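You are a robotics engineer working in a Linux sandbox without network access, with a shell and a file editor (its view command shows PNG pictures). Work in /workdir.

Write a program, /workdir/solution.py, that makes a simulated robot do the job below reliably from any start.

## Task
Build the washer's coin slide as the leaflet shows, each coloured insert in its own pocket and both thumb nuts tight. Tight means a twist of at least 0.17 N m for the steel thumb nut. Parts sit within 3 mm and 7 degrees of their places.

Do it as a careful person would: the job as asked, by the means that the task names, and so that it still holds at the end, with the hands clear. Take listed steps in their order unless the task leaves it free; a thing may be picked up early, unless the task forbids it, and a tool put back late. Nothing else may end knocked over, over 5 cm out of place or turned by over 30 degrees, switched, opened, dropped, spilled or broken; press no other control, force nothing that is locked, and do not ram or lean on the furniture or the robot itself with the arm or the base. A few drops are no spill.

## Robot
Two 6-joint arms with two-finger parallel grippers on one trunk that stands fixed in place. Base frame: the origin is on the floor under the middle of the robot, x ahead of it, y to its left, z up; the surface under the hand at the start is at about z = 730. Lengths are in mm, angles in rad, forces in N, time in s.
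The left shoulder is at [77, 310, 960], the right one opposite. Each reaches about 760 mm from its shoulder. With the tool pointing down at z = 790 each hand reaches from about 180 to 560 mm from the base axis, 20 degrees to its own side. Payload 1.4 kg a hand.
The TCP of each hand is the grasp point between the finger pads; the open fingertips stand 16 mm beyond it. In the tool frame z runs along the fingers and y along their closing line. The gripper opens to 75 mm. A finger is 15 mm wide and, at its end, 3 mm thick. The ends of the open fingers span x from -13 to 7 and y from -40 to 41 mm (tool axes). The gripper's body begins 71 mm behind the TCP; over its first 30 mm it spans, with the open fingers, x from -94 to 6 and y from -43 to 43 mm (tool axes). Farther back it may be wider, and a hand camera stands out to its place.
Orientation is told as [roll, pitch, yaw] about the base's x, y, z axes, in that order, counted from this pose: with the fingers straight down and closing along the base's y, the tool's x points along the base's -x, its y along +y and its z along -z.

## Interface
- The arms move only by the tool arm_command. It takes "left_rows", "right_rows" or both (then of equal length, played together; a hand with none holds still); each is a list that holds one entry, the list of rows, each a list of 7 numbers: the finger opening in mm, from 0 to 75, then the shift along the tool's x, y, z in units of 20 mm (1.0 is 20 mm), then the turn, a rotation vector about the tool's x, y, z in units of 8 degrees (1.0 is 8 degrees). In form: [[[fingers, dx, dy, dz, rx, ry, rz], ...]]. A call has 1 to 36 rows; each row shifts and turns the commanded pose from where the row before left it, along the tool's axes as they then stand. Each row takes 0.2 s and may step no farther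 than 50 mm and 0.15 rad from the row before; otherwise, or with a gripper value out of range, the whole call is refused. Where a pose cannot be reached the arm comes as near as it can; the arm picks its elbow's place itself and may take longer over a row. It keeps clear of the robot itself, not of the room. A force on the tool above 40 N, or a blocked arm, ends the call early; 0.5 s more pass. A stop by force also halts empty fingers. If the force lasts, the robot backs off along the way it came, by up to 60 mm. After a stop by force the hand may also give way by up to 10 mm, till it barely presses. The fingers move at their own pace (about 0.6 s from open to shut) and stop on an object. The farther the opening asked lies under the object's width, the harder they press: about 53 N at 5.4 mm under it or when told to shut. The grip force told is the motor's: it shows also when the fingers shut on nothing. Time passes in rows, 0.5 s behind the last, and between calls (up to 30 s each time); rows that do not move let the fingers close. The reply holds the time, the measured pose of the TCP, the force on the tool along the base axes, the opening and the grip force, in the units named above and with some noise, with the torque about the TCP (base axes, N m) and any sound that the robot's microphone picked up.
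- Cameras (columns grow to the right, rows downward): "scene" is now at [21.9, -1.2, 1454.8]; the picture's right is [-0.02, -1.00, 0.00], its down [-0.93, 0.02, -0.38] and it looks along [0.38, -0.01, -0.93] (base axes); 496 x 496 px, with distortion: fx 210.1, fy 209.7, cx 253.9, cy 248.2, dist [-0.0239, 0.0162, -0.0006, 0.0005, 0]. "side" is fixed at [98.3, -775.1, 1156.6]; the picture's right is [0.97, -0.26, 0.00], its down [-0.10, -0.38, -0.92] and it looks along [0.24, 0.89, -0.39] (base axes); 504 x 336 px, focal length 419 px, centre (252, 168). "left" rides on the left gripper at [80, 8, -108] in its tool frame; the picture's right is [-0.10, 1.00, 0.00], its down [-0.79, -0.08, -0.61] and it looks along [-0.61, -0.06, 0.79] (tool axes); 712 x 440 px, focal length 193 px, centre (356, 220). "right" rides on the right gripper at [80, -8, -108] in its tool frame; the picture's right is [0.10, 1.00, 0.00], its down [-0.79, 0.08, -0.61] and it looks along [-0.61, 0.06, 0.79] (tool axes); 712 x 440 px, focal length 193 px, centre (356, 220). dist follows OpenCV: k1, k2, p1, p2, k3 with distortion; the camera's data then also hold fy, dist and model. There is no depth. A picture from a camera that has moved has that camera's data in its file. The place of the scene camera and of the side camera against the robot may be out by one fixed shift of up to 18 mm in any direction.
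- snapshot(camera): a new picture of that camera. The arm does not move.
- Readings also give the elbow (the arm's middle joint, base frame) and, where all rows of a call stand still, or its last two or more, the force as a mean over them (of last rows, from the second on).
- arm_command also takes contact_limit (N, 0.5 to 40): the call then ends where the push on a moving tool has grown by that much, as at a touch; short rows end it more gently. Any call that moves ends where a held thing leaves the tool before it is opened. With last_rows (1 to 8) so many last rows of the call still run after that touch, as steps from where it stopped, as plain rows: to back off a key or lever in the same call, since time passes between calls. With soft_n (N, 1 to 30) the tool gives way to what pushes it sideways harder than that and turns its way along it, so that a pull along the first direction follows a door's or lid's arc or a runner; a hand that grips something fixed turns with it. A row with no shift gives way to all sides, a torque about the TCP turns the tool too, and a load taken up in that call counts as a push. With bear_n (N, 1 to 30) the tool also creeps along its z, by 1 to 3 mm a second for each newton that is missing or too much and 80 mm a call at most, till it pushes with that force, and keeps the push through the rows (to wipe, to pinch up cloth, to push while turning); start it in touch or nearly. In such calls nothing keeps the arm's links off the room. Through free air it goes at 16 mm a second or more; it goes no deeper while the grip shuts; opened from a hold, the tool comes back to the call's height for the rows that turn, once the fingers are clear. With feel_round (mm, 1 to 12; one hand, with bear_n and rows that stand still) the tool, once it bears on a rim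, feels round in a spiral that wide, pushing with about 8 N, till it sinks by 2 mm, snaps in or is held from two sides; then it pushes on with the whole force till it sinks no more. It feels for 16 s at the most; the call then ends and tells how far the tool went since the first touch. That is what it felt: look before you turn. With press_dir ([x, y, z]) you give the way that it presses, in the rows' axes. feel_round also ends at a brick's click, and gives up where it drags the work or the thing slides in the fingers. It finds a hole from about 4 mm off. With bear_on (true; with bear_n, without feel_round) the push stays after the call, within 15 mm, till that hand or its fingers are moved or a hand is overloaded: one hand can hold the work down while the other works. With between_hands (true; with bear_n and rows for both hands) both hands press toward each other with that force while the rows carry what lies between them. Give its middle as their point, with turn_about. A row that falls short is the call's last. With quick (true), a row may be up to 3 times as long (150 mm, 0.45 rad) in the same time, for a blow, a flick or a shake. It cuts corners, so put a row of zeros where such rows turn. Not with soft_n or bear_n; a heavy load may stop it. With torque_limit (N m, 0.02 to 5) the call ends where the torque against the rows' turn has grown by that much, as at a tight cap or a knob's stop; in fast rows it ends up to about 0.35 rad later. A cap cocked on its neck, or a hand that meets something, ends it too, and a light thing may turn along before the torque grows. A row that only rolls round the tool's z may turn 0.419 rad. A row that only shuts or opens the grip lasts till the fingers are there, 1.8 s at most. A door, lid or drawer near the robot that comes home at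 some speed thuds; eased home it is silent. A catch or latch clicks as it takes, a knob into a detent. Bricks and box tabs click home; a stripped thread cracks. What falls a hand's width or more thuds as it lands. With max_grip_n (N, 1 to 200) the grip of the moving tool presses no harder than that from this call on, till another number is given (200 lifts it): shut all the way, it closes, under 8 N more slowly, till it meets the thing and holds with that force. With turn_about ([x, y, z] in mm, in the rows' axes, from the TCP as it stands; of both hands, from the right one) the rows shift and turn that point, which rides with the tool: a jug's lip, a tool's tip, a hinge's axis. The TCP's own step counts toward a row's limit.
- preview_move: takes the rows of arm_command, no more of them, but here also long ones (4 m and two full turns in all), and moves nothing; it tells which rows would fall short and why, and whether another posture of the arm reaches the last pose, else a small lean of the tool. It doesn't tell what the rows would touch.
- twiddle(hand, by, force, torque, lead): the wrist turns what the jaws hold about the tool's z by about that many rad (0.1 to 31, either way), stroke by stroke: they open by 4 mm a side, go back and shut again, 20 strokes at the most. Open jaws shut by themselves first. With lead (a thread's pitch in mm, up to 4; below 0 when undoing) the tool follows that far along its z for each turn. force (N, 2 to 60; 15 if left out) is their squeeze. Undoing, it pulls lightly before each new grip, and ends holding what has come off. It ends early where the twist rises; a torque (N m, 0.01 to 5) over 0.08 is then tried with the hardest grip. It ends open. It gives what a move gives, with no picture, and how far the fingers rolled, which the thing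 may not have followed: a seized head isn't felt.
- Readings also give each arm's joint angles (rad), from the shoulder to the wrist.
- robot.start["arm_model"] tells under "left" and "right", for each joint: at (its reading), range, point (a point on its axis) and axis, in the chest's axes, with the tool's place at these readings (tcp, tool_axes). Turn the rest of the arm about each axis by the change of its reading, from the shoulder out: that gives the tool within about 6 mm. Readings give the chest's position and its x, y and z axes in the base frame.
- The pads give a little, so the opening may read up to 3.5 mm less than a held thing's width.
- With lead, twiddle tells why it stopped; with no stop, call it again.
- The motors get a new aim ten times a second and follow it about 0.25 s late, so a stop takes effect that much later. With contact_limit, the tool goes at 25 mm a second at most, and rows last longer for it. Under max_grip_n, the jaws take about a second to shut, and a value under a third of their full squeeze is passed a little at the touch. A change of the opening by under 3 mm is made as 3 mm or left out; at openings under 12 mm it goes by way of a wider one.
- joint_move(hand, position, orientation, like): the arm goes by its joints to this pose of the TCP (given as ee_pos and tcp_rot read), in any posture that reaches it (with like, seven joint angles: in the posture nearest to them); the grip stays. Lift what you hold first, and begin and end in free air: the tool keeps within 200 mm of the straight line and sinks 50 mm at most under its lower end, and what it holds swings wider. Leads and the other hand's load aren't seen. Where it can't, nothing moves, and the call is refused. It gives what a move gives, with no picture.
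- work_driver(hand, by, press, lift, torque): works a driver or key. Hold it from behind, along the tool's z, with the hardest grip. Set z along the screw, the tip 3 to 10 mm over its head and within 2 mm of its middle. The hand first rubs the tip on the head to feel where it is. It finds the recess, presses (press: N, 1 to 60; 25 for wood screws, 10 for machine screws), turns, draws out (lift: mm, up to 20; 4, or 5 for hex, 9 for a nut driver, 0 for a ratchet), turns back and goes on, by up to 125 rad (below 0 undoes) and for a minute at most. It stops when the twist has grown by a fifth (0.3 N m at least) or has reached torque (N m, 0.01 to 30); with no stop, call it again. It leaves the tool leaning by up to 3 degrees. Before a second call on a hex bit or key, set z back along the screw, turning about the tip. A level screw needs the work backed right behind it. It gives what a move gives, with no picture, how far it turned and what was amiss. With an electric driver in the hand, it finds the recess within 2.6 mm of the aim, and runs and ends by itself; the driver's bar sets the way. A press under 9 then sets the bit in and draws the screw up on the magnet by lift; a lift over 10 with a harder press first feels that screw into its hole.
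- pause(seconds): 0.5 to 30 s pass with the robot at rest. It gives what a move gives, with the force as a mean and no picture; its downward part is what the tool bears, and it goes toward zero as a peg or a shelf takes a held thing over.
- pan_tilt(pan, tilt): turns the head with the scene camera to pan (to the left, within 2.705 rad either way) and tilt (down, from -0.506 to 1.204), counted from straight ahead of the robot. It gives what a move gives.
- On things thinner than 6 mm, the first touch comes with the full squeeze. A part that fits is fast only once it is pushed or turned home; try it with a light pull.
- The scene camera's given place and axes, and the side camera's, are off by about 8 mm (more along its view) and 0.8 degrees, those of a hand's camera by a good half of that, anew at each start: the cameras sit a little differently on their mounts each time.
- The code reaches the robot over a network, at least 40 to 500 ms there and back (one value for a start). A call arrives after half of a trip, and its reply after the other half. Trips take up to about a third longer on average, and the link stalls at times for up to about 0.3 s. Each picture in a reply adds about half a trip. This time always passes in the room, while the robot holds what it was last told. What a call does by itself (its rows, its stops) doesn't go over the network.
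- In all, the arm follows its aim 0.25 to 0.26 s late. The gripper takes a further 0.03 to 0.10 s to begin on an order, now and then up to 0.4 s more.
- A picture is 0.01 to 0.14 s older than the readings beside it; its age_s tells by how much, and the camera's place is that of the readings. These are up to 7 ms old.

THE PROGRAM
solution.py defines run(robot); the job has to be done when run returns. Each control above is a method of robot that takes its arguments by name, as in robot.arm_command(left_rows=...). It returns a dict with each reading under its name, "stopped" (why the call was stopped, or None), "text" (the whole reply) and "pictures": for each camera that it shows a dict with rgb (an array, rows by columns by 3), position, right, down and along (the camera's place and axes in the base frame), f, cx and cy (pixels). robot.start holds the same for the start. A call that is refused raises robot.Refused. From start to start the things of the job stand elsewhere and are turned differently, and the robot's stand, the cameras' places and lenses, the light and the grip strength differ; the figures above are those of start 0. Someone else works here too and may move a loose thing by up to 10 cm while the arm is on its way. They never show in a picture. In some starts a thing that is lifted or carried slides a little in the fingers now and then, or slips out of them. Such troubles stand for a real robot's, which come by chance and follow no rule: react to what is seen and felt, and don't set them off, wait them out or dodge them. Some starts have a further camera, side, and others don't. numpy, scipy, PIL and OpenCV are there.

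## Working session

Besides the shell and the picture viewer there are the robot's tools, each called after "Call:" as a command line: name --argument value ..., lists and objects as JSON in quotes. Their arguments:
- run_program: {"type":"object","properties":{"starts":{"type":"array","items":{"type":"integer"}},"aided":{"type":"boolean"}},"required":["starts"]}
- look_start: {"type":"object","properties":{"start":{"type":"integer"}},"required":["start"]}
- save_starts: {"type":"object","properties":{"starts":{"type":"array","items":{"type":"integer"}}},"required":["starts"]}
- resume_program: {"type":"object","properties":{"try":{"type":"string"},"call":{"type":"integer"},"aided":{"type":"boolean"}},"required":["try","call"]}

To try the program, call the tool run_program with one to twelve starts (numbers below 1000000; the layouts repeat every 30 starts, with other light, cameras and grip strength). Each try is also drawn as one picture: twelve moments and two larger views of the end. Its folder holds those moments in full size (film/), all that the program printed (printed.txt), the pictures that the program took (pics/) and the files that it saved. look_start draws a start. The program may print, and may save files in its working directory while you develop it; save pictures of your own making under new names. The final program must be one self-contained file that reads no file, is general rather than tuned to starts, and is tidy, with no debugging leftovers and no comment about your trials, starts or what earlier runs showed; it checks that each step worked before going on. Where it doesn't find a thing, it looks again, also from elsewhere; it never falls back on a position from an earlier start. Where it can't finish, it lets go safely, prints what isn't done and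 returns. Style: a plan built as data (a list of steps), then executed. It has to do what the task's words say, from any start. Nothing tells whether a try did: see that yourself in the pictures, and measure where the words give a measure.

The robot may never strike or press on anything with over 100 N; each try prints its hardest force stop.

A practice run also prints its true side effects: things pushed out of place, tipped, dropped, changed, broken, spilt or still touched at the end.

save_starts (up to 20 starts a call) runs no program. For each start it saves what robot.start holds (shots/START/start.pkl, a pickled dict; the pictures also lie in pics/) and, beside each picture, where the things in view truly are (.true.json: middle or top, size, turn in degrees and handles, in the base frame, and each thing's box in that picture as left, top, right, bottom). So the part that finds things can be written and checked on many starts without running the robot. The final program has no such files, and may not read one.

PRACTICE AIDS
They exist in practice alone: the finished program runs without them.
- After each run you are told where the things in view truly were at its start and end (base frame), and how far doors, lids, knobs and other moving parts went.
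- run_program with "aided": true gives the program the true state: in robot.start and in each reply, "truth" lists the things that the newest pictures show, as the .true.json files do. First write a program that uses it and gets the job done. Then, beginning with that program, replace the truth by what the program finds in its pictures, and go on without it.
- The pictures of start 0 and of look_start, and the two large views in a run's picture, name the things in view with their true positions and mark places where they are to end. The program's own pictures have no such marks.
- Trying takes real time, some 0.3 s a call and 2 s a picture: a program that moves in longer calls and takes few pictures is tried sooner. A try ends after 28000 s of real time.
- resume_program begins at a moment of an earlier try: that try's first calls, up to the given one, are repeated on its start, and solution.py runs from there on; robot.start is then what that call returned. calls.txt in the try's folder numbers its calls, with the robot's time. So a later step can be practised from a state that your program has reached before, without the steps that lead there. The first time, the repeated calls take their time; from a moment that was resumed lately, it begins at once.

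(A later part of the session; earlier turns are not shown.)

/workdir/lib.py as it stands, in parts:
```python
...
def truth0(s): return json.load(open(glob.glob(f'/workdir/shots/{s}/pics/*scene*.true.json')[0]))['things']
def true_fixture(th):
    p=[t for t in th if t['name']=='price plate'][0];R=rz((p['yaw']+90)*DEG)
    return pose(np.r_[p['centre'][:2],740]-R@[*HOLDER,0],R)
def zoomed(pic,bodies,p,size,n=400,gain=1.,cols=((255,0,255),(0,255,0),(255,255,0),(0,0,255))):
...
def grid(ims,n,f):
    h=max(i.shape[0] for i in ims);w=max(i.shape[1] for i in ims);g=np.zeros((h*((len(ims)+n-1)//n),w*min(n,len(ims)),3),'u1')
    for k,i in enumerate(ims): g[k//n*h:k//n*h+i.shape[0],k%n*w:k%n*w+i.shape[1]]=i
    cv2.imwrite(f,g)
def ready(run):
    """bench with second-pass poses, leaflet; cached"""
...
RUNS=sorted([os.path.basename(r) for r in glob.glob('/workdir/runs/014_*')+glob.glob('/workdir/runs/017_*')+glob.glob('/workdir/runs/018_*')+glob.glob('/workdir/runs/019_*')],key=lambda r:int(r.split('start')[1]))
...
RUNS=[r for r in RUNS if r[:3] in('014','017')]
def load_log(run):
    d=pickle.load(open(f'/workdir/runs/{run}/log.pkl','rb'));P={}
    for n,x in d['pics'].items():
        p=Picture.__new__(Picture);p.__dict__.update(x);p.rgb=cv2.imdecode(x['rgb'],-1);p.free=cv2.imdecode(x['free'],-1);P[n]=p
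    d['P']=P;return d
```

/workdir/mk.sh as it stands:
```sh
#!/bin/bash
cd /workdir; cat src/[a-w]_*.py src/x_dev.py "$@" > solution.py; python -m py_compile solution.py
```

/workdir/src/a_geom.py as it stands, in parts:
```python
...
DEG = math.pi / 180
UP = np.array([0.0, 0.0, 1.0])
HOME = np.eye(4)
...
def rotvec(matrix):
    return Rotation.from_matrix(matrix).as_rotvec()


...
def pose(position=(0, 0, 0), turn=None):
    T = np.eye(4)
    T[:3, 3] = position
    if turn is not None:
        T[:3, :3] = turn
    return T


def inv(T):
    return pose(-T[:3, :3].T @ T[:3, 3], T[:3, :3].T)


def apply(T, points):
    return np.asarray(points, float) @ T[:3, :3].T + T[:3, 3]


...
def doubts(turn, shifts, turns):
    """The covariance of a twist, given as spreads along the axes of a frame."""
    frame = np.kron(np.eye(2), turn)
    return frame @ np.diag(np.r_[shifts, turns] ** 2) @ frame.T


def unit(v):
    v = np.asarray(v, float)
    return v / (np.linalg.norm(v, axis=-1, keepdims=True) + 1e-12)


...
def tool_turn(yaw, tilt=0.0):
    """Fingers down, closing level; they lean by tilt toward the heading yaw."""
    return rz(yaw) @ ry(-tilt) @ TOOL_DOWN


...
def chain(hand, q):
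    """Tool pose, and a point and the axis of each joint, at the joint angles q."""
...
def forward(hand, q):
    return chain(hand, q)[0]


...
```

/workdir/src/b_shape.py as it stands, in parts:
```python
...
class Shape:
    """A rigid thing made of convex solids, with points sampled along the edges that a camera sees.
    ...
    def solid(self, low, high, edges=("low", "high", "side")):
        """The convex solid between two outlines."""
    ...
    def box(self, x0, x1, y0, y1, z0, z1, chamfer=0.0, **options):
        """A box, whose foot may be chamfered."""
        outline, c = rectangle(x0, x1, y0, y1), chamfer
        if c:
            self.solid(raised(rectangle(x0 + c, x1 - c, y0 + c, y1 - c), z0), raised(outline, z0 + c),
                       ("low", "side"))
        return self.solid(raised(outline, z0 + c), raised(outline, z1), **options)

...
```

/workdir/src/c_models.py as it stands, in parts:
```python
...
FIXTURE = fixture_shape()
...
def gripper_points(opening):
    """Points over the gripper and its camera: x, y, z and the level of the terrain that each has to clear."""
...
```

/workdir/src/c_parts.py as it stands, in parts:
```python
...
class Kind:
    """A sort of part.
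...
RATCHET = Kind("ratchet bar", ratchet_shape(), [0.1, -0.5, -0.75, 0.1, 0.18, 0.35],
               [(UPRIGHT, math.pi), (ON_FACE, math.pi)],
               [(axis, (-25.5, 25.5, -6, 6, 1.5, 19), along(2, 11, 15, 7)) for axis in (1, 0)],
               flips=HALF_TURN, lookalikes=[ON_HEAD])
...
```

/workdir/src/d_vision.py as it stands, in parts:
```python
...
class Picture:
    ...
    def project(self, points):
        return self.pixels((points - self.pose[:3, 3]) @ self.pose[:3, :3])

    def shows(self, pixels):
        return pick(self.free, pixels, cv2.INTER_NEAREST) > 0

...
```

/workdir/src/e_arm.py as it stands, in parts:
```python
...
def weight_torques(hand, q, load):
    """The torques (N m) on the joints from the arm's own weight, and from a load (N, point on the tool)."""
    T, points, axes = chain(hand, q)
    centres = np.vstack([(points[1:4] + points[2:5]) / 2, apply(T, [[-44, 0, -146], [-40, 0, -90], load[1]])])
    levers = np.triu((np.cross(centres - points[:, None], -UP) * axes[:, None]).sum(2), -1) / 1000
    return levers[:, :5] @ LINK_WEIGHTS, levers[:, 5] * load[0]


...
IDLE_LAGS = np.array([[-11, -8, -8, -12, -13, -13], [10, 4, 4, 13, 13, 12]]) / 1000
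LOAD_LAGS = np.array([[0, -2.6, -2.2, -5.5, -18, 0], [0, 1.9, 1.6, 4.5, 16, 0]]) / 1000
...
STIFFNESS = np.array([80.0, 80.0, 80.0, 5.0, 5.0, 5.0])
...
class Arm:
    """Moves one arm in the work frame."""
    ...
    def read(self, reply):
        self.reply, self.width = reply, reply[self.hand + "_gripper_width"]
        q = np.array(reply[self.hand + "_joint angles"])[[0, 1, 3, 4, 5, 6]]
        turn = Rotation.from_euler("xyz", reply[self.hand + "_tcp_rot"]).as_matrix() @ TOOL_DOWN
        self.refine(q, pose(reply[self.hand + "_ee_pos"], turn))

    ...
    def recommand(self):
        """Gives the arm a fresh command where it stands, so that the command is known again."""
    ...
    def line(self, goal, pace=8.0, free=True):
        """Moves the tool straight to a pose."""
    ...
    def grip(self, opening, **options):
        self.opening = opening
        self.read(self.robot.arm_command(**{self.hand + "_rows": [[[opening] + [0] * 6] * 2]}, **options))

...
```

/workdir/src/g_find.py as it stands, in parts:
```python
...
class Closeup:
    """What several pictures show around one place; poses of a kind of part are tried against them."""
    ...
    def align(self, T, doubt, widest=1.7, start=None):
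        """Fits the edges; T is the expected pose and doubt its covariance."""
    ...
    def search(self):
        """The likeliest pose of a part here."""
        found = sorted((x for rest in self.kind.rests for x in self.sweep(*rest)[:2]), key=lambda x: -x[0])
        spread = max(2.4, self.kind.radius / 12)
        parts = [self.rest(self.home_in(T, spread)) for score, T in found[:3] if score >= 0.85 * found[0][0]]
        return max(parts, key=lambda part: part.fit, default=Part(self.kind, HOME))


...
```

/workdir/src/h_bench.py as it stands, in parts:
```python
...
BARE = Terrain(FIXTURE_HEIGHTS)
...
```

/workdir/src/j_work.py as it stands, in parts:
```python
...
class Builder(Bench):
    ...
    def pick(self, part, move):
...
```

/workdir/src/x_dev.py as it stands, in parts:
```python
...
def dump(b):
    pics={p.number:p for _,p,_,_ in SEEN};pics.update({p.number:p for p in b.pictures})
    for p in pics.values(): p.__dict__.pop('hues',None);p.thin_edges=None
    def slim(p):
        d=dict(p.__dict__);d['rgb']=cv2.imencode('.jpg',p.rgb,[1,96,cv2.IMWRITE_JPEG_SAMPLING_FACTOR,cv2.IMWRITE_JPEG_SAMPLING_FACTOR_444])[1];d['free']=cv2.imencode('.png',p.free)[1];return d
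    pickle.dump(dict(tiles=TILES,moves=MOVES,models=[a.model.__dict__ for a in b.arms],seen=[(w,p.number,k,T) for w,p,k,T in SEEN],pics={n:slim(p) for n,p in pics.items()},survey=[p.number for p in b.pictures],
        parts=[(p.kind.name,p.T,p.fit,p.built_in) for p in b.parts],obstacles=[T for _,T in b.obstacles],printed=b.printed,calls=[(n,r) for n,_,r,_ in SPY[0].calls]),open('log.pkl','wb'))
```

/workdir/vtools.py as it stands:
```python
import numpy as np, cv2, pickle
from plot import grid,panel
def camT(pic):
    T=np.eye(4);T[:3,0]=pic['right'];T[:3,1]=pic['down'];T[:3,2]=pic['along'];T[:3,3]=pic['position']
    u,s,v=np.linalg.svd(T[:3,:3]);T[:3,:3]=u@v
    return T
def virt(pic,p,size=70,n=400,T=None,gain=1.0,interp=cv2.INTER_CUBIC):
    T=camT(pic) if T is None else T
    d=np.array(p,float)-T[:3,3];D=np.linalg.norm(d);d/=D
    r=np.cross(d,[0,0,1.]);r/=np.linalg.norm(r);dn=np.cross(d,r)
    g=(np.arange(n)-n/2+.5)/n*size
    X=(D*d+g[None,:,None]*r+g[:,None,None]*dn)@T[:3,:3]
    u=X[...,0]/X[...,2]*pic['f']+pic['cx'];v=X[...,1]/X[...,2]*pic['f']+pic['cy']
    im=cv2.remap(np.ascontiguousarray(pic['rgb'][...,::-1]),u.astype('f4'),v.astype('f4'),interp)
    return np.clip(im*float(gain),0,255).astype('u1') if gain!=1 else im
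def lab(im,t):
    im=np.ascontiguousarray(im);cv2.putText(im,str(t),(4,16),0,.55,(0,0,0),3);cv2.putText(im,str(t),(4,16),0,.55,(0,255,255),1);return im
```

View /workdir/v/a.png

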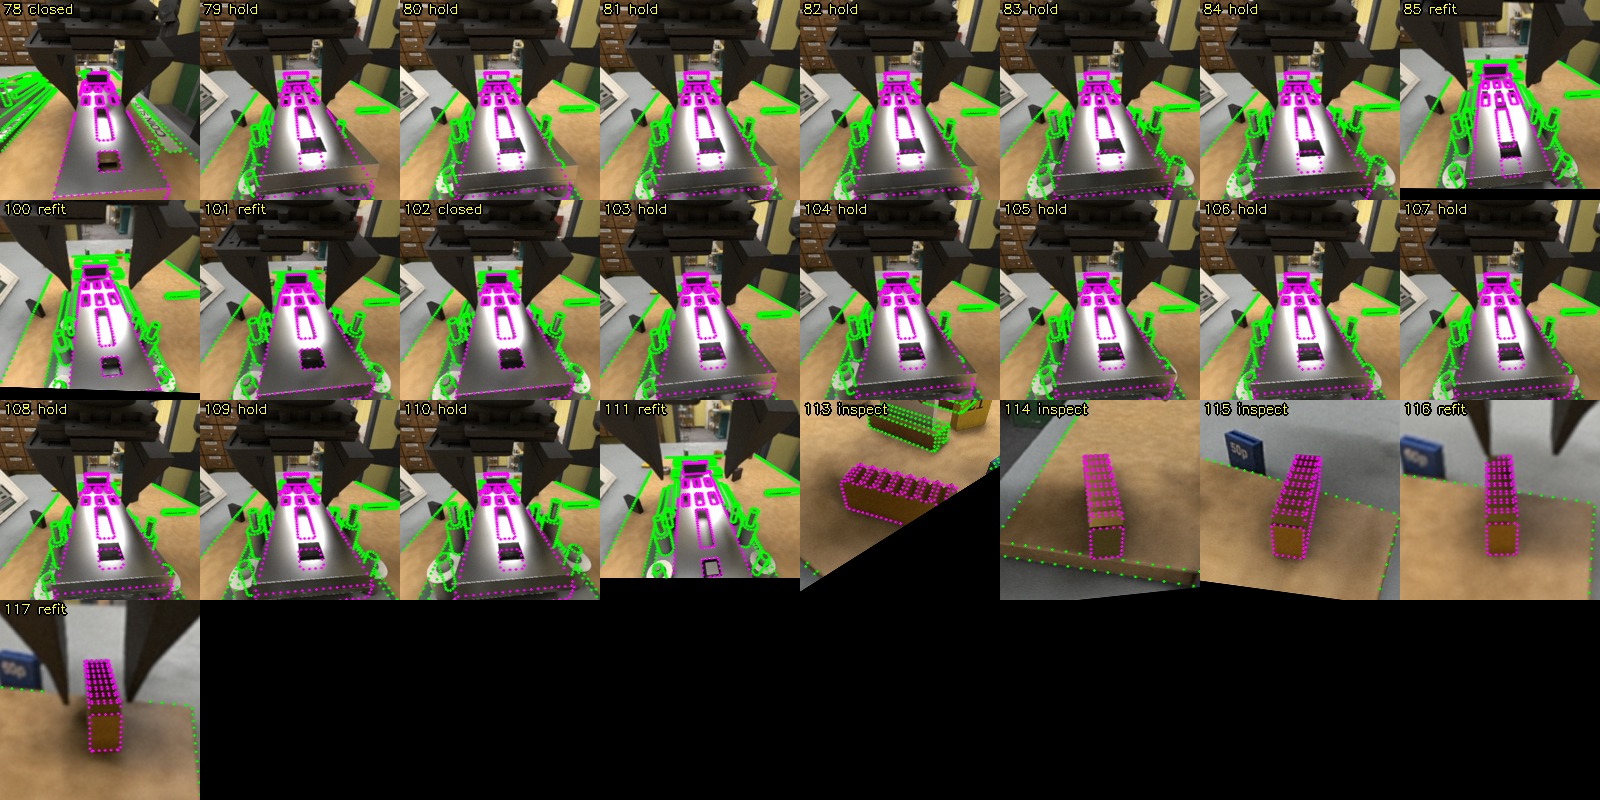

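```bash
cd /workdir && awk '$1>=154 && $1<=222' runs/020_start12/notes.txt | cut -c1-130; cat > t37.py <<'E'
from lib import *
ims=[]
for run,ns in (('020_start14',(113,115,114)),('020_start12',None)):
    d=load_log(run);P=d['P']
    S=[(n,T) for w,n,k,T in d['seen'] if 'ratch' in k and (ns is None or n in ns)]
    if ns is None: S=S[:3]+S[5:7]
    for n,T in S: ims.append(zoomed(P[n],[],apply(T,RATCHET.middle),66,400,1.5))
grid(ims,4,'v/a.png')
E
python t37.py
```

```text
154 refit guide roller 0.48 [0.35 -0.28 -0.06] #67(0.72) T[-0 0 0.1] tilt0
154 placed [0.4 -0.3 -0.1|0.2 0.1 -0.0]
154 MOVE coin carrier left [-155 -30 24] True 1.18 58.00 [-0.00 0.00 -1.00] [-0.00 0.00 -1.00]
157 refit coin carrier 0.64 [-0.47 -0.31 -0.33] #68(0.68) T[-0 0 0.9] tilt0
157 over [-4.6 -2.6 -1.0|0.6 2.4 -4.9]
162 refit coin carrier 0.59 [-0.04 -0.25 -0.16] #69(0.61) T[-0 0 1.1] tilt0
162 at [-1.0 0.6 -1.7|0.2 0.1 0.0]
164 refit coin carrier 0.60 [-0.08 -0.02 -0.09] #70(0.61) T[-0 0 1.2] tilt0
164 at [-0.0 0.1 -0.3|0.0 -0.2 0.1]
165 width 57.90 58.00 35.60
166 closed 0.57 [-0.05 -0.06 0.02] [0.00 -0.00 -0.00] #71(0.63) T[-0 0 1.2] tilt0
167 lifted [1.2 -3.7 5.0|-0.7 -0.3 -0.1] [-477.2 -10.3 -9.5|114.0 -15.8 -4857.8]
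169 hold 0.46 0.46 [0.00 -0.00 0.11] [-0.00 -0.00 -0.00] #72(0.67) T[-0 0 1.1] tilt0
169 arrive [-2.1 -3.2 9.1|-0.2 -0.3 0.3]
171 hold 0.52 0.52 [0.02 -0.00 0.09] [-0.00 0.00 0.00] #73(0.67) T[-1 -0 0.5] tilt1
171 hover [1.3 -2.7 5.5|-0.5 -0.4 -0.2]
175 hold 0.49 0.49 [-0.08 -0.01 0.15] [-0.00 0.00 0.00] #74(0.65) T[-1 1 0.7] tilt1
175 hover [1.3 1.4 -0.4|0.6 -0.5 0.1]
178 hold 0.50 0.50 [-0.10 0.00 0.15] [-0.00 0.00 -0.00] #75(0.66) T[-1 1 0.5] tilt0
178 hover [0.4 0.5 -0.5|0.4 -0.1 0.0]
180 hold 0.48 0.48 [-0.04 -0.02 0.09] [-0.00 0.00 0.00] #76(0.65) T[-1 0 0.9] tilt1
180 down [0.1 0.1 10.9|-0.1 -0.5 0.1]
182 hold 0.52 0.52 [0.02 -0.03 0.06] [0.00 -0.00 0.00] #77(0.64) T[-1 1 1.2] tilt0
182 seated [0.4 -0.6 2.9|0.1 -0.1 -0.0]
185 refit coin carrier 0.53 [-0.39 0.71 -0.86] #78(0.71) T[-0 1 0.9] tilt0
185 placed [-0.4 0.7 -0.9|-0.1 -0.3 0.1]
193 inspect ratchet bar 0.33 0.38 [-0.20 -0.10 -0.78] [0.29 0.01 0.96] [0.32 0.02 0.95] #80(0.76) #81(0.69) #82(0.74) T[1 1 0.3] t
193 MOVE ratchet bar right [-141 -365 8] True 1.10 12.00 [0.20 -0.02 -0.98] [-0.13 -0.00 -0.99]
196 refit ratchet bar 0.44 [-0.01 -0.64 0.02] #83(0.69) T[1 1 0.3] tilt18
196 over [-0.2 -4.1 -0.3|-0.6 0.2 -0.1]
200 refit ratchet bar 0.41 [0.09 -0.17 0.15] #84(0.73) T[1 1 0.2] tilt18
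200 at [-2.7 -0.4 -1.0|-0.0 0.5 0.1]
201 width 11.70 12.00 35.60
202 closed 0.31 [0.04 0.16 -0.09] [-0.00 0.00 0.00] #85(0.75) T[1 1 0.1] tilt18
203 lifted [4.8 -2.6 0.1|-0.6 -0.9 0.2] [-199.1 -7.1 -10.4|-17.1 9.6 -7881.6]
205 hold 0.24 0.25 [0.89 -0.06 -1.21] [-0.00 0.01 -0.00] #86(0.72) T[-0 0 -0.3] tilt1
205 arrive [0.8 2.5 2.1|0.6 -0.5 -0.7]
207 hold 0.22 0.23 [0.87 -0.06 -1.35] [0.00 0.01 -0.00] #87(0.70) T[-0 -0 -0.3] tilt1
207 hover [1.8 3.2 2.1|0.5 -0.3 -0.2]
211 hold 0.22 0.23 [0.98 -0.06 -1.44] [0.00 0.01 -0.00] #88(0.70) T[-1 -0 -0.3] tilt2
211 hover [1.1 0.2 2.1|-0.2 -0.2 -0.5]
215 hold 0.21 0.23 [0.96 -0.05 -1.34] [-0.00 0.01 -0.00] #89(0.70) T[-1 -1 -0.3] tilt2
215 hover [0.3 0.5 1.1|-0.2 0.0 -0.4]
217 hold 0.20 0.21 [0.12 0.02 -0.61] [0.00 0.00 0.00] #90(0.70) T[-0 -0 -0.1] tilt2
217 down [-0.2 -0.6 6.3|-0.1 -0.2 -0.2]
219 hold 0.19 0.20 [0.23 0.02 -0.73] [-0.00 0.00 0.00] #91(0.70) T[-0 -0 -0.4] tilt2
219 seated [-0.2 0.3 1.6|0.1 -0.0 0.1]
222 refit ratchet bar 0.21 [0.09 0.23 -0.05] #92(0.71) T[-0 -1 -0.3] tilt0
222 placed [0.1 0.2 -0.1|-1.0 0.1 0.1]
222 MOVE return spring left [-34 196 9] True 0.91 15.00 [-0.13 -0.00 -0.99] [-0.13 -0.00 -0.99]
```

View /workdir/v/a.png

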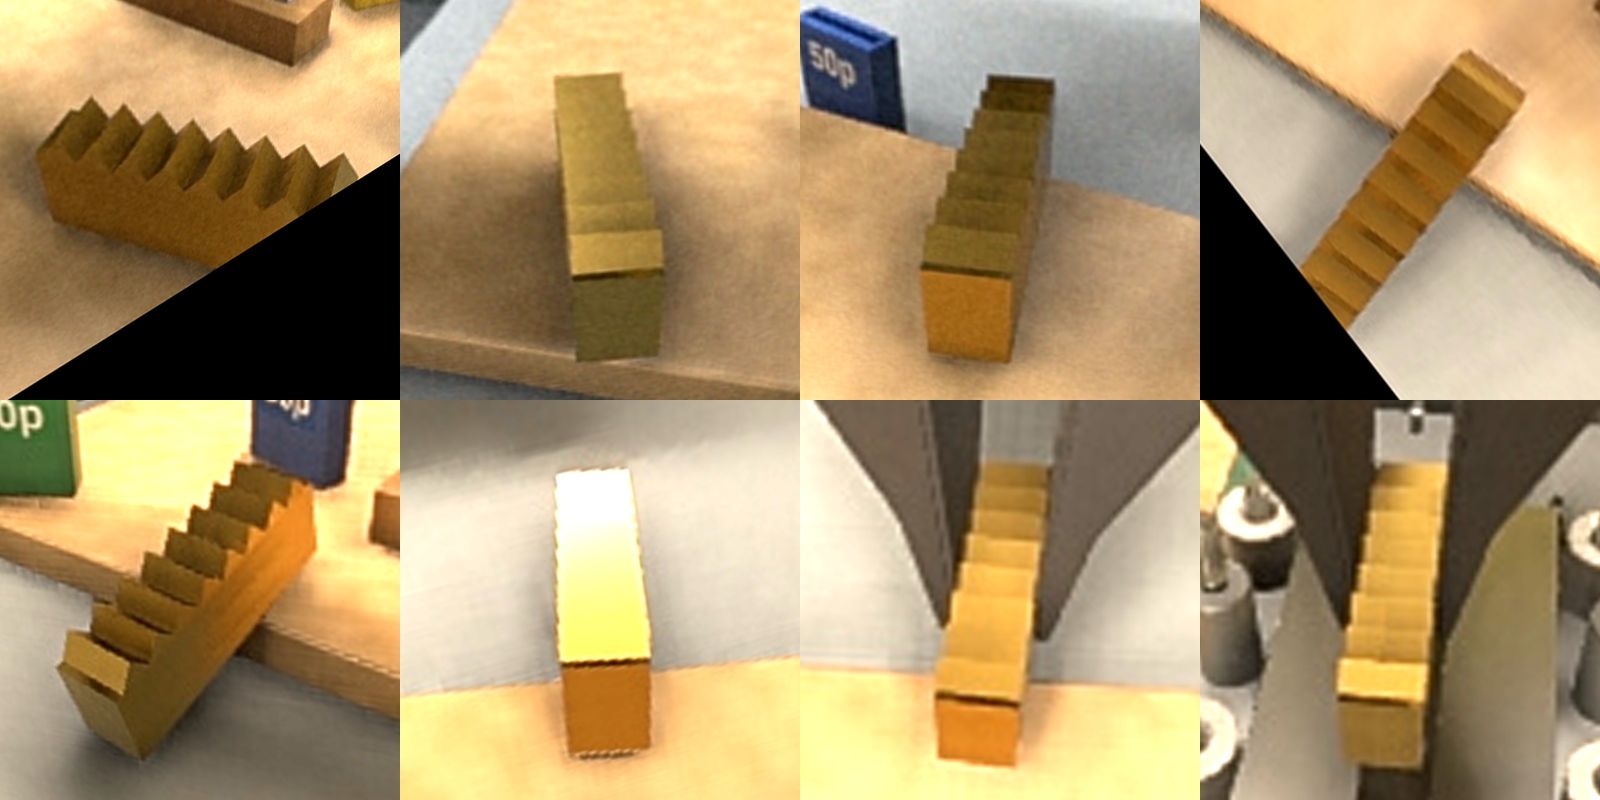

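```bash
cd /workdir && cat > t38.py <<'E'
from lib import *
import re
for run in ('020_start2','020_start12','020_start14'):
    d=pickle.load(open(f'runs/{run}/log.pkl','rb'));L=open(f'runs/{run}/notes.txt').read().split('\n')
    T=[r['t'] for n,r in d['calls']]
    spans=[];name=None
    for l in L:
        w=l.split()
        if len(w)<2: continue
        if w[1]=='MOVE': name=w[2]+w[3]
        if w[1]=='closed': spans.append([name,int(w[0]),int(w[0])])
        if w[1]=='hover' and not spans[-1][0].endswith('.'): spans[-1][2]=int(w[0])
        if w[1]=='down': spans[-1][0]+='.'
    for name,a,b in spans:
        R=[];U=[]
        for m in d['moves']:
            if T[a-1]<m['t']<=T[b-1]:
                own,u=weight_torques(m['hand'],m['q'],(1.0,np.r_[0,0,12.]))
                dq=m['q']-m['q0'];s=(dq>0).astype(int);k=np.arange(6)
                if np.abs(dq).max()>.25: continue
                l0=(IDLE_LAGS+LOAD_LAGS*np.abs(own))[s,k];l1=(IDLE_LAGS+LOAD_LAGS*np.abs(own+u)-u/STIFFNESS)[s,k]
                ok=np.abs(dq)>.003
                R.append((m['cs'][-1]-m['rd']-l0)*ok);U.append((l1-l0)*ok)
        R=np.array(R);U=np.array(U)
        print(run,name,len(R),'all %.2f'%((R*U).sum()/(U*U).sum()),((R*U).sum(0)/((U*U).sum(0)+1e-6))[1:5])
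E
python t38.py
cat > t39.py <<'E'
from lib import *
sets=[]
for run in ('020_start14','020_start12'):
    d=load_log(run);P=d['P']
    S=[(n,T) for w,n,k,T in d['seen'] if 'ratch' in k and w in('inspect','refit')][:5]
    sets.append(([P[n] for n,_ in S],S[0][1]))
def shape(L,W,H,c,p,h,ridge=.3):
    s=Shape(2.5).box(-L,L,-W,W,0,H,chamfer=c,edges=("low","side"))
    for x in (-L,L): s.line(np.array([x,-W,H]),np.array([x,W,H]),UP,np.array([np.sign(x),0,0]))
    for x in (np.arange(8)-3.5)*p:
        a,b=(np.array([[x-p/2,y,H],[x,y,H+h],[x+p/2,y,H]]) for y in (-W,W))
        s.solid(a,b,())
        for t in (a,b):
            for k in (0,2): s.line(t[k],t[1],np.array([0,np.sign(t[0,1]),0]),unit([k-1,0,1]))
        if abs(x)>3*p: s.line(a[1],b[1],unit([1,0,1]),unit([-1,0,1]))
    return s
def fit(v):
    K=Kind('r',shape(*v),RATCHET.tint,RATCHET.rests,[])
    return [Closeup(K,P,apply(T,K.middle),14,[(FIXTURE,HOME)],BARE,0).align(T,doubts(np.eye(3),[1]*3,[.03]*3)).fit for P,T in sets]
v=[25.5,6,18,1.5,6,3]
for it in range(2):
  for k,ds in enumerate([(-1,-.5,0,.5),(-.3,0,.3),(-1,-.5,0,.5),(-1.5,-.7,0,.5),(-.1,0,.1,.2,.3),(-.5,0,.5)]):
    r=[(np.mean(fit([max(x+dd*(j==k),0) for j,x in enumerate(v)])),dd) for dd in ds];v[k]=max(v[k]+max(r)[1],0);print(k,np.round([x[0] for x in r],3),v)
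E
python t39.py
```

```text
0 [0.55 0.56 0.61 0.59] [25.5, 6, 18, 1.5, 6, 3]
1 [0.54 0.61 0.53] [25.5, 6, 18, 1.5, 6, 3]
2 [0.54 0.56 0.61 0.6 ] [25.5, 6, 18, 1.5, 6, 3]
3 [0.57 0.59 0.61 0.59] [25.5, 6, 18, 1.5, 6, 3]
4 [0.56 0.61 0.56 0.55 0.55] [25.5, 6, 18, 1.5, 6, 3]
5 [0.54 0.61 0.61] [25.5, 6, 18, 1.5, 6, 3.5]
0 [0.57 0.58 0.61 0.6 ] [25.5, 6, 18, 1.5, 6, 3.5]
1 [0.54 0.61 0.54] [25.5, 6, 18, 1.5, 6, 3.5]
2 [0.58 0.6  0.61 0.59] [25.5, 6, 18, 1.5, 6, 3.5]
3 [0.57 0.59 0.61 0.6 ] [25.5, 6, 18, 1.5, 6, 3.5]
4 [0.6  0.61 0.57 0.56 0.54] [25.5, 6, 18, 1.5, 6, 3.5]
5 [0.61 0.61 0.62] [25.5, 6, 18, 1.5, 6, 4.0]Traceback (most recent call last):
  File "/workdir/t38.py", line 5, in <module>
    T=[r['t'] for n,r in d['calls']]
       ~^^^^^
KeyError: 't'
```

```bash
cd /workdir && cat > t40.py <<'E'
from lib import *
d=pickle.load(open('runs/020_start12/log.pkl','rb'))
for k in (155,156,158,165,353,354,355):
    n,r=d['calls'][k-1];h='left' if k<300 else 'right'
    print(k,n,r['t'],r[h+'_joint angles'],r[h+'_ee_pos'],r[h+'_tcp_rot'],r[h+'_wrist_force'],r['stopped'])
for m in d['moves']:
    if not m['ok']:
        print(m['hand'],len(m['cs']));print(m['cs'][-14:].round(2));print(m['q'])
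        T,p,a=chain(m['hand'],m['q']);print(p,T[:3,3],apply(T,[80,0,-108]))
        print(np.array([forward(m['hand'],q)[:3,3] for q in m['cs'][-14:]]).round())
print([ (m['hand'],m['errors']) for m in d['models']])
E
python t40.py
```

```text
155 joint_move 338.3 [0.956, 0.342, 0.0, 2.367, -0.22, 2.238, 0.716] [341.1, 40.2, 814.6] [-0.044, -0.897, 0.014] [0.4, 0.3, -1.4] None
156 arm_command 343.2 [1.049, 0.485, 0.0, 1.993, 0.6, 1.587, -0.468] [237.5, 36.3, 795.4] [0.042, -0.049, -1.516] [1.7, -4.6, -0.6] stopped in row 21 (left hand): the arm was blocked (arm near the robot's body); the commanded pose is now the measured one
158 joint_move 344.7 [1.049, 0.485, 0.0, 1.993, 0.597, 1.587, -0.459] [237.8, 35.8, 795.2] [0.044, -0.051, -1.508] [-0.4, -1.3, -0.8] None
165 arm_command 355.2 [1.056, 0.562, 0.0, 1.986, 0.562, 1.548, -0.541] [232.2, 33.1, 772.0] [-0.003, -0.038, -1.597] [-2.5, 2.6, 3.2] None
353 joint_move 683.2 [0.813, 0.922, 0.0, 1.1, 1.058, 1.51, -0.703] [388.4, 20.8, 823.4] [0.007, -0.087, 1.519] [2.1, 2.0, -1.2] None
354 arm_command 689.7 [-0.401, 0.321, 0.0, 2.555, 0.646, 1.222, 0.585] [191.1, -269.1, 797.4] [0.067, 0.506, -1.036] [-1.3, 1.5, 0.0] stopped in row 29 (right hand): the arm was blocked (arm near the robot's body); the commanded pose is now the measured oneTraceback (most recent call last):
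  File "/workdir/t40.py", line 5, in <module>
    print(k,n,r['t'],r[h+'_joint angles'],r[h+'_ee_pos'],r[h+'_tcp_rot'],r[h+'_wrist_force'],r['stopped'])
              ~^^^^^
KeyError: 't'
```

```bash
cd /workdir && sed -i "s/T=\[r\['t'\] for n,r in d\['calls'\]\]/T=np.maximum.accumulate([r.get('t',0) for n,r in d['calls']])/" t38.py && python t38.py; sed -i 's/,355)/)/' t40.py; python t40.py | tail -n +7
```

```text
020_start2 chutecover. 9 all 0.87 [1.26 2.29 0.68 0.97]
020_start2 thumbnut.. 11 all 0.09 [ 0.44  0.18 -0.1  -0.31]
020_start2 thumbnut. 4 all -0.14 [-0.5   1.42 -5.06 -0.12]
020_start2 priceplate.. 5 all -0.30 [ 0.52 -0.26 -1.67  0.4 ]
020_start12 guideroller. 3 all -0.39 [-0.06 -2.44 -1.18 -0.07]
020_start12 guideroller. 5 all -0.17 [-0.57  2.69 -0.06 -0.16]
020_start12 guideroller. 6 all 0.19 [-0.26 -0.15  0.46  0.18]
020_start12 guideroller. 4 all -0.09 [-0.44 -0.42 -0.14  0.23]
020_start12 coincarrier. 7 all 1.18 [2.48 2.8  0.11 1.02]
020_start12 ratchetbar. 8 all -0.78 [ 0.43  3.87 -2.17 -0.91]
020_start12 returnspring. 7 all -0.32 [-0.42  0.94 -6.09 -0.19]
020_start12 returnspring. 3 all -0.34 [-0.76  1.04 -0.3   0.  ]
020_start12 blackinsert.. 5 all -0.35 [-0.64  1.08 -0.44 -0.46]
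020_start12 yellowinsert.. 2 all -0.15 [ 0.22 -0.93 -2.09 -0.85]
020_start12 blueinsert. 5 all -0.13 [ 0.12  0.78 -0.39 -0.37]
020_start14 guideroller.. 2 all -0.80 [-8.77  6.3  -0.59  0.52]
020_start14 guideroller.. 8 all 0.24 [-0.14 -0.16  0.38  0.07]
020_start14 guideroller. 4 all 0.32 [ 0.06 -0.82  2.96  0.66]
020_start14 guideroller. 3 all -0.31 [ 0.02 -1.16 -0.72  0.  ]
020_start14 coincarrier. 8 all 1.77 [2.75 1.76 1.55 1.78]
020_start14 coincarrier. 14 all 1.40 [-1.48  1.72  1.81  1.62]
left 23
[[ 1.01  0.39  2.15  0.27  1.87  0.05]
 [ 1.02  0.4   2.13  0.34  1.83 -0.02]
 [ 1.02  0.42  2.11  0.38  1.79 -0.09]
 [ 1.03  0.43  2.08  0.43  1.75 -0.16]
 [ 1.03  0.44  2.06  0.47  1.72 -0.23]
 [ 1.04  0.46  2.04  0.51  1.68 -0.3 ]
 [ 1.05  0.47  2.02  0.55  1.64 -0.38]
 [ 1.05  0.49  2.    0.59  1.6  -0.45]
 [ 1.06  0.5   1.98  0.63  1.56 -0.53]
 [ 1.06  0.52  1.96  0.67  1.52 -0.59]
 [ 1.07  0.52  1.95  0.66  1.53 -0.58]
 [ 1.07  0.53  1.95  0.65  1.54 -0.56]
 [ 1.07  0.53  1.95  0.65  1.54 -0.55]
 [ 1.07  0.53  1.95  0.65  1.54 -0.55]]
[ 1.05  0.49  1.99  0.6   1.59 -0.47]
[[  60.    300.    960.  ]
 [  69.97  282.66  960.  ]
 [ 131.39  175.89 1193.5 ]
 [ 230.15    4.21 1037.31]
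 [ 232.47    0.18  963.45]
 [ 232.47    0.18  963.45]] [237.55  36.33 795.45] [228.38 121.14 899.31]
[[282.  34. 800.]
 [272.  39. 798.]
 [267.  39. 798.]
 [261.  39. 797.]
 [255.  39. 797.]
 [249.  38. 796.]
 [243.  38. 795.]
 [237.  38. 794.]
 [231.  37. 793.]
 [226.  36. 793.]
 [227.  33. 792.]
 [229.  31. 791.]
 [230.  30. 791.]
 [230.  30. 791.]]
right 30
[[ 0.03  0.48  2.03  0.81  1.3   0.17]
 [-0.02  0.46  2.08  0.79  1.29  0.22]
 [-0.07  0.44  2.14  0.77  1.28  0.27]
 [-0.12  0.42  2.2   0.75  1.27  0.32]
 [-0.16  0.4   2.26  0.73  1.26  0.37]
 [-0.21  0.38  2.31  0.71  1.24  0.42]
 [-0.26  0.36  2.37  0.69  1.23  0.47]
 [-0.3   0.34  2.43  0.67  1.22  0.52]
 [-0.35  0.32  2.49  0.65  1.21  0.57]
 [-0.4   0.31  2.54  0.62  1.2   0.61]
 [-0.42  0.3   2.56  0.63  1.2   0.61]
 [-0.42  0.3   2.57  0.63  1.21  0.59]
 [-0.42  0.3   2.57  0.64  1.21  0.59]
 [-0.42  0.3   2.57  0.64  1.21  0.59]]
[-0.4   0.32  2.56  0.65  1.22  0.58]
[[  60.   -300.    960.  ]
 [  78.42 -307.8   960.  ]
 [ 155.14 -340.3  1210.51]
 [ 267.53 -387.9   989.76]
 [ 242.18 -377.16  921.07]
 [ 242.18 -377.16  921.07]] [ 191.18 -269.16  797.41] [ 175.92 -257.64  930.45]
[[ 311. -242.  811.]
 [ 299. -249.  809.]
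 [ 287. -256.  808.]
 [ 275. -261.  806.]
 [ 263. -266.  805.]
 [ 251. -269.  804.]
 [ 239. -271.  802.]
 [ 227. -272.  801.]
 [ 216. -271.  799.]
 [ 205. -270.  798.]
 [ 197. -270.  798.]
 [ 193. -269.  799.]
 [ 192. -269.  799.]
 [ 192. -269.  799.]]
[('left', array([10.45, 11.15, -1.57,  0.  , -0.01,  0.  , -0.65, -5.06,  7.65,  0.  , -0.  ,  0.  , -0.  ,  0.01, -0.  ,  0.03,  0.01,  0.01,  0.  ,  0.  ,  0.  ,  0.01,  0.01, -0.  ])), ('right', array([22.06, 13.09, -1.07, -0.  , -0.01,  0.01,  4.46, -1.98, -0.48,  0.  , -0.01,  0.  ,  0.02,  0.  ,  0.  ,  0.05,  0.05, -0.02,  0.  ,  0.  ,  0.  ,  0.01,  0.01, -0.  ]))]
```

```bash
cd /workdir && cat > exp_prev.py <<'E'

def run(robot):
    a=Arm(robot,'right');a.recommand();out=[]
    T0=forward('right',a.command)
    for op in (20,75):
        a.grip(op)
        for y,(yaw,tilt),z in product((-120,-300),((0,0),(0,-.5),(1.5,0),(-1.0,-.5),(1.0,-.5)),(750,790,830)):
            P=[T0]+[pose([x,y,z],tool_turn(yaw,tilt)) for x in np.arange(290,147,-4)]
            rows=[np.r_[op,s[:3,3]/20,rotvec(s[:3,:3])/(8*DEG)].tolist() for s in (inv(p)@q for p,q in zip(P,P[1:]))]
            r=robot.preview_move(right_rows=[rows]);out.append((op,y,yaw,tilt,z,{k:v for k,v in r.items() if k!='pictures'}))
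    pickle.dump(out,open('prev.pkl','wb'))
E
./mk.sh exp_prev.py; cat >> t40.py <<'E'
for m in d['moves']:
    if 344<m['t']<357: print(m['t'],np.array([forward(m['hand'],q)[:3,3] for q in m['cs']]).round().min(0),forward(m['hand'],m['cs'][-1])[:3,3])
E
python t40.py | tail -5
```

```text
[('left', array([10.45, 11.15, -1.57,  0.  , -0.01,  0.  , -0.65, -5.06,  7.65,  0.  , -0.  ,  0.  , -0.  ,  0.01, -0.  ,  0.03,  0.01,  0.01,  0.  ,  0.  ,  0.  ,  0.01,  0.01, -0.  ])), ('right', array([22.06, 13.09, -1.07, -0.  , -0.01,  0.01,  4.46, -1.98, -0.48,  0.  , -0.01,  0.  ,  0.02,  0.  ,  0.  ,  0.05,  0.05, -0.02,  0.  ,  0.  ,  0.  ,  0.01,  0.01, -0.  ]))]
347.1 [229.  30. 783.] [229.7   30.47 783.02]
348.9 [234.  27. 788.] [233.88  27.69 787.71]
350.9 [231.  33. 766.] [230.59  36.33 766.35]
353.1 [230.  33. 767.] [229.93  33.94 766.57]
```

Call:
run_program --starts '[12]'

```text
start 12: the program ran to its end; ended at 21 s after 63 calls; force stops 0; side effects: none; picture: runs/021_start12/film.png
truly, at the start (base frame, mm): coin carrier middle [238.0, 48.0, 765.0], turned -91.0 degrees; guide roller middle [499.0, 323.0, 749.0], turned 22.0 degrees; guide roller middle [328.0, 404.0, 739.0], turned -176.0 degrees; guide roller middle [483.0, 150.0, 749.0], turned 68.0 degrees; guide roller middle [509.0, 396.0, 739.0], turned -24.0 degrees; return spring middle [442.0, 368.0, 748.0], turned 34.0 degrees; return spring middle [361.0, 272.0, 748.0], turned 21.0 degrees; ratchet bar middle [248.0, -287.0, 748.0], turned -95.0 degrees; yellow coin insert middle [403.0, -301.0, 734.0], turned -7.0 degrees; black blank insert middle [407.0, 201.0, 753.0], turned -179.0 degrees; blue coin insert middle [229.0, -218.0, 753.0], turned -20.0 degrees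; green coin insert middle [183.0, -263.0, 753.0], turned -148.0 degrees; black blank insert middle [498.0, 89.0, 753.0], turned 6.0 degrees; yellow coin insert middle [484.0, -135.0, 753.0], turned -167.0 degrees; chute cover middle [246.0, 268.0, 761.0], turned -91.0 degrees; price plate middle [267.0, -213.0, 761.0], turned -91.0 degrees
truly, at the end (base frame, mm): coin carrier middle [238.0, 48.0, 765.0], turned -91.0 degrees; guide roller middle [499.0, 323.0, 749.0], turned 22.0 degrees; guide roller middle [328.0, 404.0, 739.0], turned -176.0 degrees; guide roller middle [483.0, 150.0, 749.0], turned 68.0 degrees; guide roller middle [509.0, 396.0, 739.0], turned -24.0 degrees; return spring middle [442.0, 368.0, 748.0], turned 34.0 degrees; return spring middle [361.0, 272.0, 748.0], turned 21.0 degrees; ratchet bar middle [248.0, -287.0, 748.0], turned -95.0 degrees; yellow coin insert middle [403.0, -301.0, 734.0], turned -7.0 degrees; black blank insert middle [407.0, 201.0, 753.0], turned -179.0 degrees; blue coin insert middle [229.0, -218.0, 753.0], turned -20.0 degrees; green coin insert middle [183.0, -263.0, 753.0], turned -148.0 degrees; black blank insert middle [498.0, 89.0, 753.0], turned 6.0 degrees; yellow coin insert middle [484.0, -135.0, 753.0], turned -167.0 degrees; chute cover middle [246.0, 268.0, 761.0], turned -91.0 degrees; price plate middle [267.0, -213.0, 761.0], turned -91.0 degrees
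```

```bash
cd /workdir && python - <<'E'
import pickle
o=pickle.load(open('runs/021_start12/prev.pkl','rb'))
print(o[0]);print(o[7][5]['text'][:600])
E
```

```text
(20, -120, 0, 0, 750, {'stopped': None, 'text': "right hand would fall short: row 11, 12, 13, 14, 15, 16, 17, 18, 19, 20, 21, 22, 23, 24, 25, 26, 27, 28, 29, 30, 31, 32, 33, 34, 35, 36 (row 11: the arm would meet the robot's body; short by 4.0 mm and 0.0 rad; no clear posture reaches the last pose from here; it does with the tool turned by [0.0, 0.524, 0.0] rad about the base axes)", 'right hand would fall short': "row 11, 12, 13, 14, 15, 16, 17, 18, 19, 20, 21, 22, 23, 24, 25, 26, 27, 28, 29, 30, 31, 32, 33, 34, 35, 36 (row 11: the arm would meet the robot's body; short by 4.0 mm and 0.0 rad; no clear posture reaches the last pose from here; it does with the tool turned by [0.0, 0.524, 0.0] rad about the base axes)"})
right hand would fall short: row 25, 26, 27, 28, 29, 30, 31, 32, 33, 34, 35, 36 (row 25: the arm would meet the robot's body; short by 7.0 mm and 0.0 rad; no clear posture reaches the last pose from here)
```

```bash
cd /workdir && cat > t41.py <<'E'
from lib import *
import re
o=pickle.load(open('runs/021_start12/prev.pkl','rb'))
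def dist(P,x0=155,z1=852):
    dx=P[:,0]-x0;dz=P[:,2]-z1
    return np.where((dx<0)&(dz<0),np.maximum(dx,dz),np.hypot(np.maximum(dx,0),np.maximum(dz,0)))
for op,y,yaw,tilt,z,r in o:
    m=re.search(r'\(row (\d+): (.*?); short by (\S+)',r['text'])
    if not m: print(op,y,yaw,tilt,z,r['text'][:60]);continue
    x=290-4*(int(m[1])-2)
    G=gripper_points(op)[:,:3];P=apply(pose([x,y,z],tool_turn(yaw,tilt)),G);D=dist(P)
    print(op,y,yaw,tilt,z,'x',x,m[2][-16:],m[3],'d %.0f'%D.min(),G[D.argmin()].round())
E
python t41.py
```

```text
20 -120 0 0 750 x 254 the robot's body 4.0 d 6 [ 104.  -20. -108.]
20 -120 0 0 790 x 170 the robot's body 5.0 d 8 [  8. -11. -54.]
20 -120 0 0 830 x 170 the robot's body 5.0 d 8 [  7. -11. -19.]
20 -120 0 -0.5 750 every row is in reach
20 -120 0 -0.5 790 x 170 the robot's body 3.0 d 2 [  6. -11.  16.]
20 -120 0 -0.5 830 x 178 the robot's body 3.0 d 10 [  6. -11.  16.]
20 -120 1.5 0 750 x 202 the robot's body 4.0 d 4 [  6.  43. -71.]
20 -120 1.5 0 790 x 198 the robot's body 7.0 d 8 [  8.  34. -54.]
20 -120 1.5 0 830 x 190 the robot's body 3.0 d 12 [  7.  25. -30.]
20 -120 -1.0 -0.5 750 x 182 the robot's body 5.0 d 6 [  6. -43. -71.]
20 -120 -1.0 -0.5 790 x 182 the robot's body 5.0 d 7 [  6. -43. -71.]
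20 -120 -1.0 -0.5 830 x 182 the robot's body 5.0 d 9 [  6. -13.  16.]
20 -120 1.0 -0.5 750 x 182 the robot's body 6.0 d 6 [  6.  43. -71.]
20 -120 1.0 -0.5 790 x 182 the robot's body 6.0 d 7 [  6.  43. -71.]
20 -120 1.0 -0.5 830 x 182 the robot's body 5.0 d 9 [ 6. 13. 16.]
20 -300 0 0 750 x 254 the robot's body 4.0 d 6 [ 104.  -20. -108.]
20 -300 0 0 790 x 202 the robot's body 7.0 d 38 [  70.  -20. -100.]
20 -300 0 0 830 x 226 the robot's body 7.0 d 64 [  7. -11. -19.]
20 -300 0 -0.5 750 every row is in reach
20 -300 0 -0.5 790 x 166 the robot's body 7.0 d -2 [  6. -11.  16.]
20 -300 0 -0.5 830 x 178 the robot's body 3.0 d 10 [  6. -11.  16.]
20 -300 1.5 0 750 x 202 the robot's body 4.0 d 4 [  6.  43. -71.]
20 -300 1.5 0 790 x 198 the robot's body 6.0 d 8 [  8.  34. -54.]
20 -300 1.5 0 830 x 190 the robot's body 3.0 d 12 [  7.  25. -30.]
20 -300 -1.0 -0.5 750 x 182 the robot's body 5.0 d 6 [  6. -43. -71.]
20 -300 -1.0 -0.5 790 x 182 the robot's body 5.0 d 7 [  6. -43. -71.]
20 -300 -1.0 -0.5 830 x 182 the robot's body 5.0 d 9 [  6. -13.  16.]
20 -300 1.0 -0.5 750 x 182 the robot's body 6.0 d 6 [  6.  43. -71.]
20 -300 1.0 -0.5 790 x 182 the robot's body 6.0 d 7 [  6.  43. -71.]
20 -300 1.0 -0.5 830 x 182 the robot's body 5.0 d 9 [ 6. 13. 16.]
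75 -120 0 0 750 x 254 the robot's body 4.0 d 6 [ 104.  -20. -108.]
75 -120 0 0 790 x 170 the robot's body 5.0 d 8 [  8. -38. -54.]
75 -120 0 0 830 x 170 the robot's body 5.0 d 8 [  7. -38. -19.]
75 -120 0 -0.5 750 every row is in reach
75 -120 0 -0.5 790 x 170 the robot's body 3.0 d 2 [  6. -38.  16.]
75 -120 0 -0.5 830 x 178 the robot's body 3.0 d 10 [  6. -38.  16.]
75 -120 1.5 0 750 x 226 the robot's body 5.0 d 8 [  8.  62. -68.]
75 -120 1.5 0 790 x 226 the robot's body 5.0 d 9 [  8.  62. -54.]
75 -120 1.5 0 830 x 214 the robot's body 6.0 d 10 [  7.  53. -30.]
75 -120 -1.0 -0.5 750 x 206 the robot's body 4.0 d 10 [  8. -62. -54.]
75 -120 -1.0 -0.5 790 x 206 the robot's body 4.0 d 10 [  8. -62. -54.]
75 -120 -1.0 -0.5 830 x 206 the robot's body 4.0 d 10 [  6. -40.  16.]
75 -120 1.0 -0.5 750 x 206 the robot's body 4.0 d 10 [  8.  62. -54.]
75 -120 1.0 -0.5 790 x 206 the robot's body 4.0 d 10 [  8.  62. -54.]
75 -120 1.0 -0.5 830 x 206 the robot's body 4.0 d 10 [ 6. 40. 16.]
75 -300 0 0 750 x 254 the robot's body 4.0 d 6 [ 104.  -20. -108.]
75 -300 0 0 790 x 202 the robot's body 7.0 d 38 [  70.  -20. -100.]
75 -300 0 0 830 x 226 the robot's body 7.0 d 64 [  7. -38. -19.]
75 -300 0 -0.5 750 every row is in reach
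75 -300 0 -0.5 790 x 166 the robot's body 7.0 d -2 [  6. -38.  16.]
75 -300 0 -0.5 830 x 178 the robot's body 3.0 d 10 [  6. -38.  16.]
75 -300 1.5 0 750 x 226 the robot's body 5.0 d 8 [  8.  62. -68.]
75 -300 1.5 0 790 x 226 the robot's body 5.0 d 9 [  8.  62. -54.]
75 -300 1.5 0 830 x 214 the robot's body 6.0 d 10 [  7.  53. -30.]
75 -300 -1.0 -0.5 750 x 206 the robot's body 4.0 d 10 [  8. -62. -54.]
75 -300 -1.0 -0.5 790 x 206 the robot's body 4.0 d 10 [  8. -62. -54.]
75 -300 -1.0 -0.5 830 x 206 the robot's body 4.0 d 10 [  6. -40.  16.]
75 -300 1.0 -0.5 750 x 206 the robot's body 4.0 d 10 [  8.  62. -54.]
75 -300 1.0 -0.5 790 x 206 the robot's body 4.0 d 10 [  8.  62. -54.]
75 -300 1.0 -0.5 830 x 206 the robot's body 4.0 d 10 [ 6. 40. 16.]
```

```bash
cd /workdir && cat > t42.py <<'E'
from lib import *
def edge(b,guess):
    line=np.c_[np.full(60,155.),np.linspace(-420,420,60),np.full(60,850.)]
    def score(v):
        t=0
        for p in b.pictures:
            P=apply(inv(guess),line+np.c_[v[:,0],0*v[:,0],v[:,1]][:,None,None]+np.array([[2.5,0,0],[-2.5,0,0]])[:,None])
            px=p.project(P);l=np.log(pick(p.rgb,px).mean(-1)+10.)
            t=t+(np.clip(l[:,0]-l[:,1],-.5,.5)*p.shows(px).all(1)).sum(1)
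        return t
    g=np.c_[np.arange(-45,45,1.),np.zeros(90)];s=score(g);return g[s.argmax(),0],s.max()
for r in RUNS:
    b=ready(r);s=int(r.split('start')[1]);B=true_fixture(truth0(s));p=np.r_[155,0,850.]
    m=[a.model for a in b.arms]
    e=lambda T,y:apply(B@T,p+[0,y,0])-p-[0,y,0]
    dx,sc=edge(b,m[0].board)
    print(s,e(inv(m[0].board),0).round(),e(m[0].base,300).round(),e(m[1].base,-300).round(),'edge %.1f score %.0f'%(e(inv(m[0].board),0)[0]+dx,sc),edge(b,B)[0])
E
python t42.py
```

```text
0 [ 5. -5.  0.] [-17.  -7.   3.] [11.  2. -3.] edge 13.6 score 21 13.0
1 [ -9. -18.   0.] [ 6. -1. -0.] [10.  2. -2.] edge 23.1 score 29 19.0
2 [  1. -12.   0.] [-2. -2.  1.] [ 1. -1.  2.] edge 7.9 score 31 11.0
3 [-11.  -9.   0.] [13.  4.  1.] [10.  1. -1.] edge 29.3 score 4 39.0
4 [-0.  7.  0.] [-4. -2.  5.] [ 9. -5.  1.] edge 38.6 score 4 41.0
5 [-5.  1.  0.] [5. 3. 4.] [10. -1.  1.] edge 15.1 score 5 40.0
6 [12. -0.  0.] [ 4. -2.  1.] [-7.  1.  2.] edge 55.6 score 11 28.0
7 [-4. -4.  0.] [-5. -0.  3.] [ 3. -1.  1.] edge 24.0 score 24 30.0
8 [-11.  13.   0.] [17.  4. -3.] [-5.  1.  4.] edge 4.8 score 3 44.0
9 [ 7. 17.  0.] [10.  3.  3.] [-16.   1.   5.] edge 27.7 score 15 26.0
10 [ -1. -17.   0.] [0. 7. 4.] [16. -4. -1.] edge 41.4 score 11 44.0
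11 [1. 5. 0.] [7. 1. 1.] [1. 5. 2.] edge 35.4 score 22 35.0
12 [ -6. -10.   0.] [9. 1. 1.] [13.  4. -2.] edge 36.8 score 6 36.0
13 [  2. -18.   0.] [10. -2. -0.] [ 3. -4.  3.] edge 14.5 score 6 12.0
14 [-19.  12.   0.] [ 3. -1.  2.] [-4.  3.  1.] edge 19.4 score 2 38.0
15 [-15. -10.   0.] [ 7. -5.  0.] [-7.  0.  5.] edge 19.7 score 14 10.0
```

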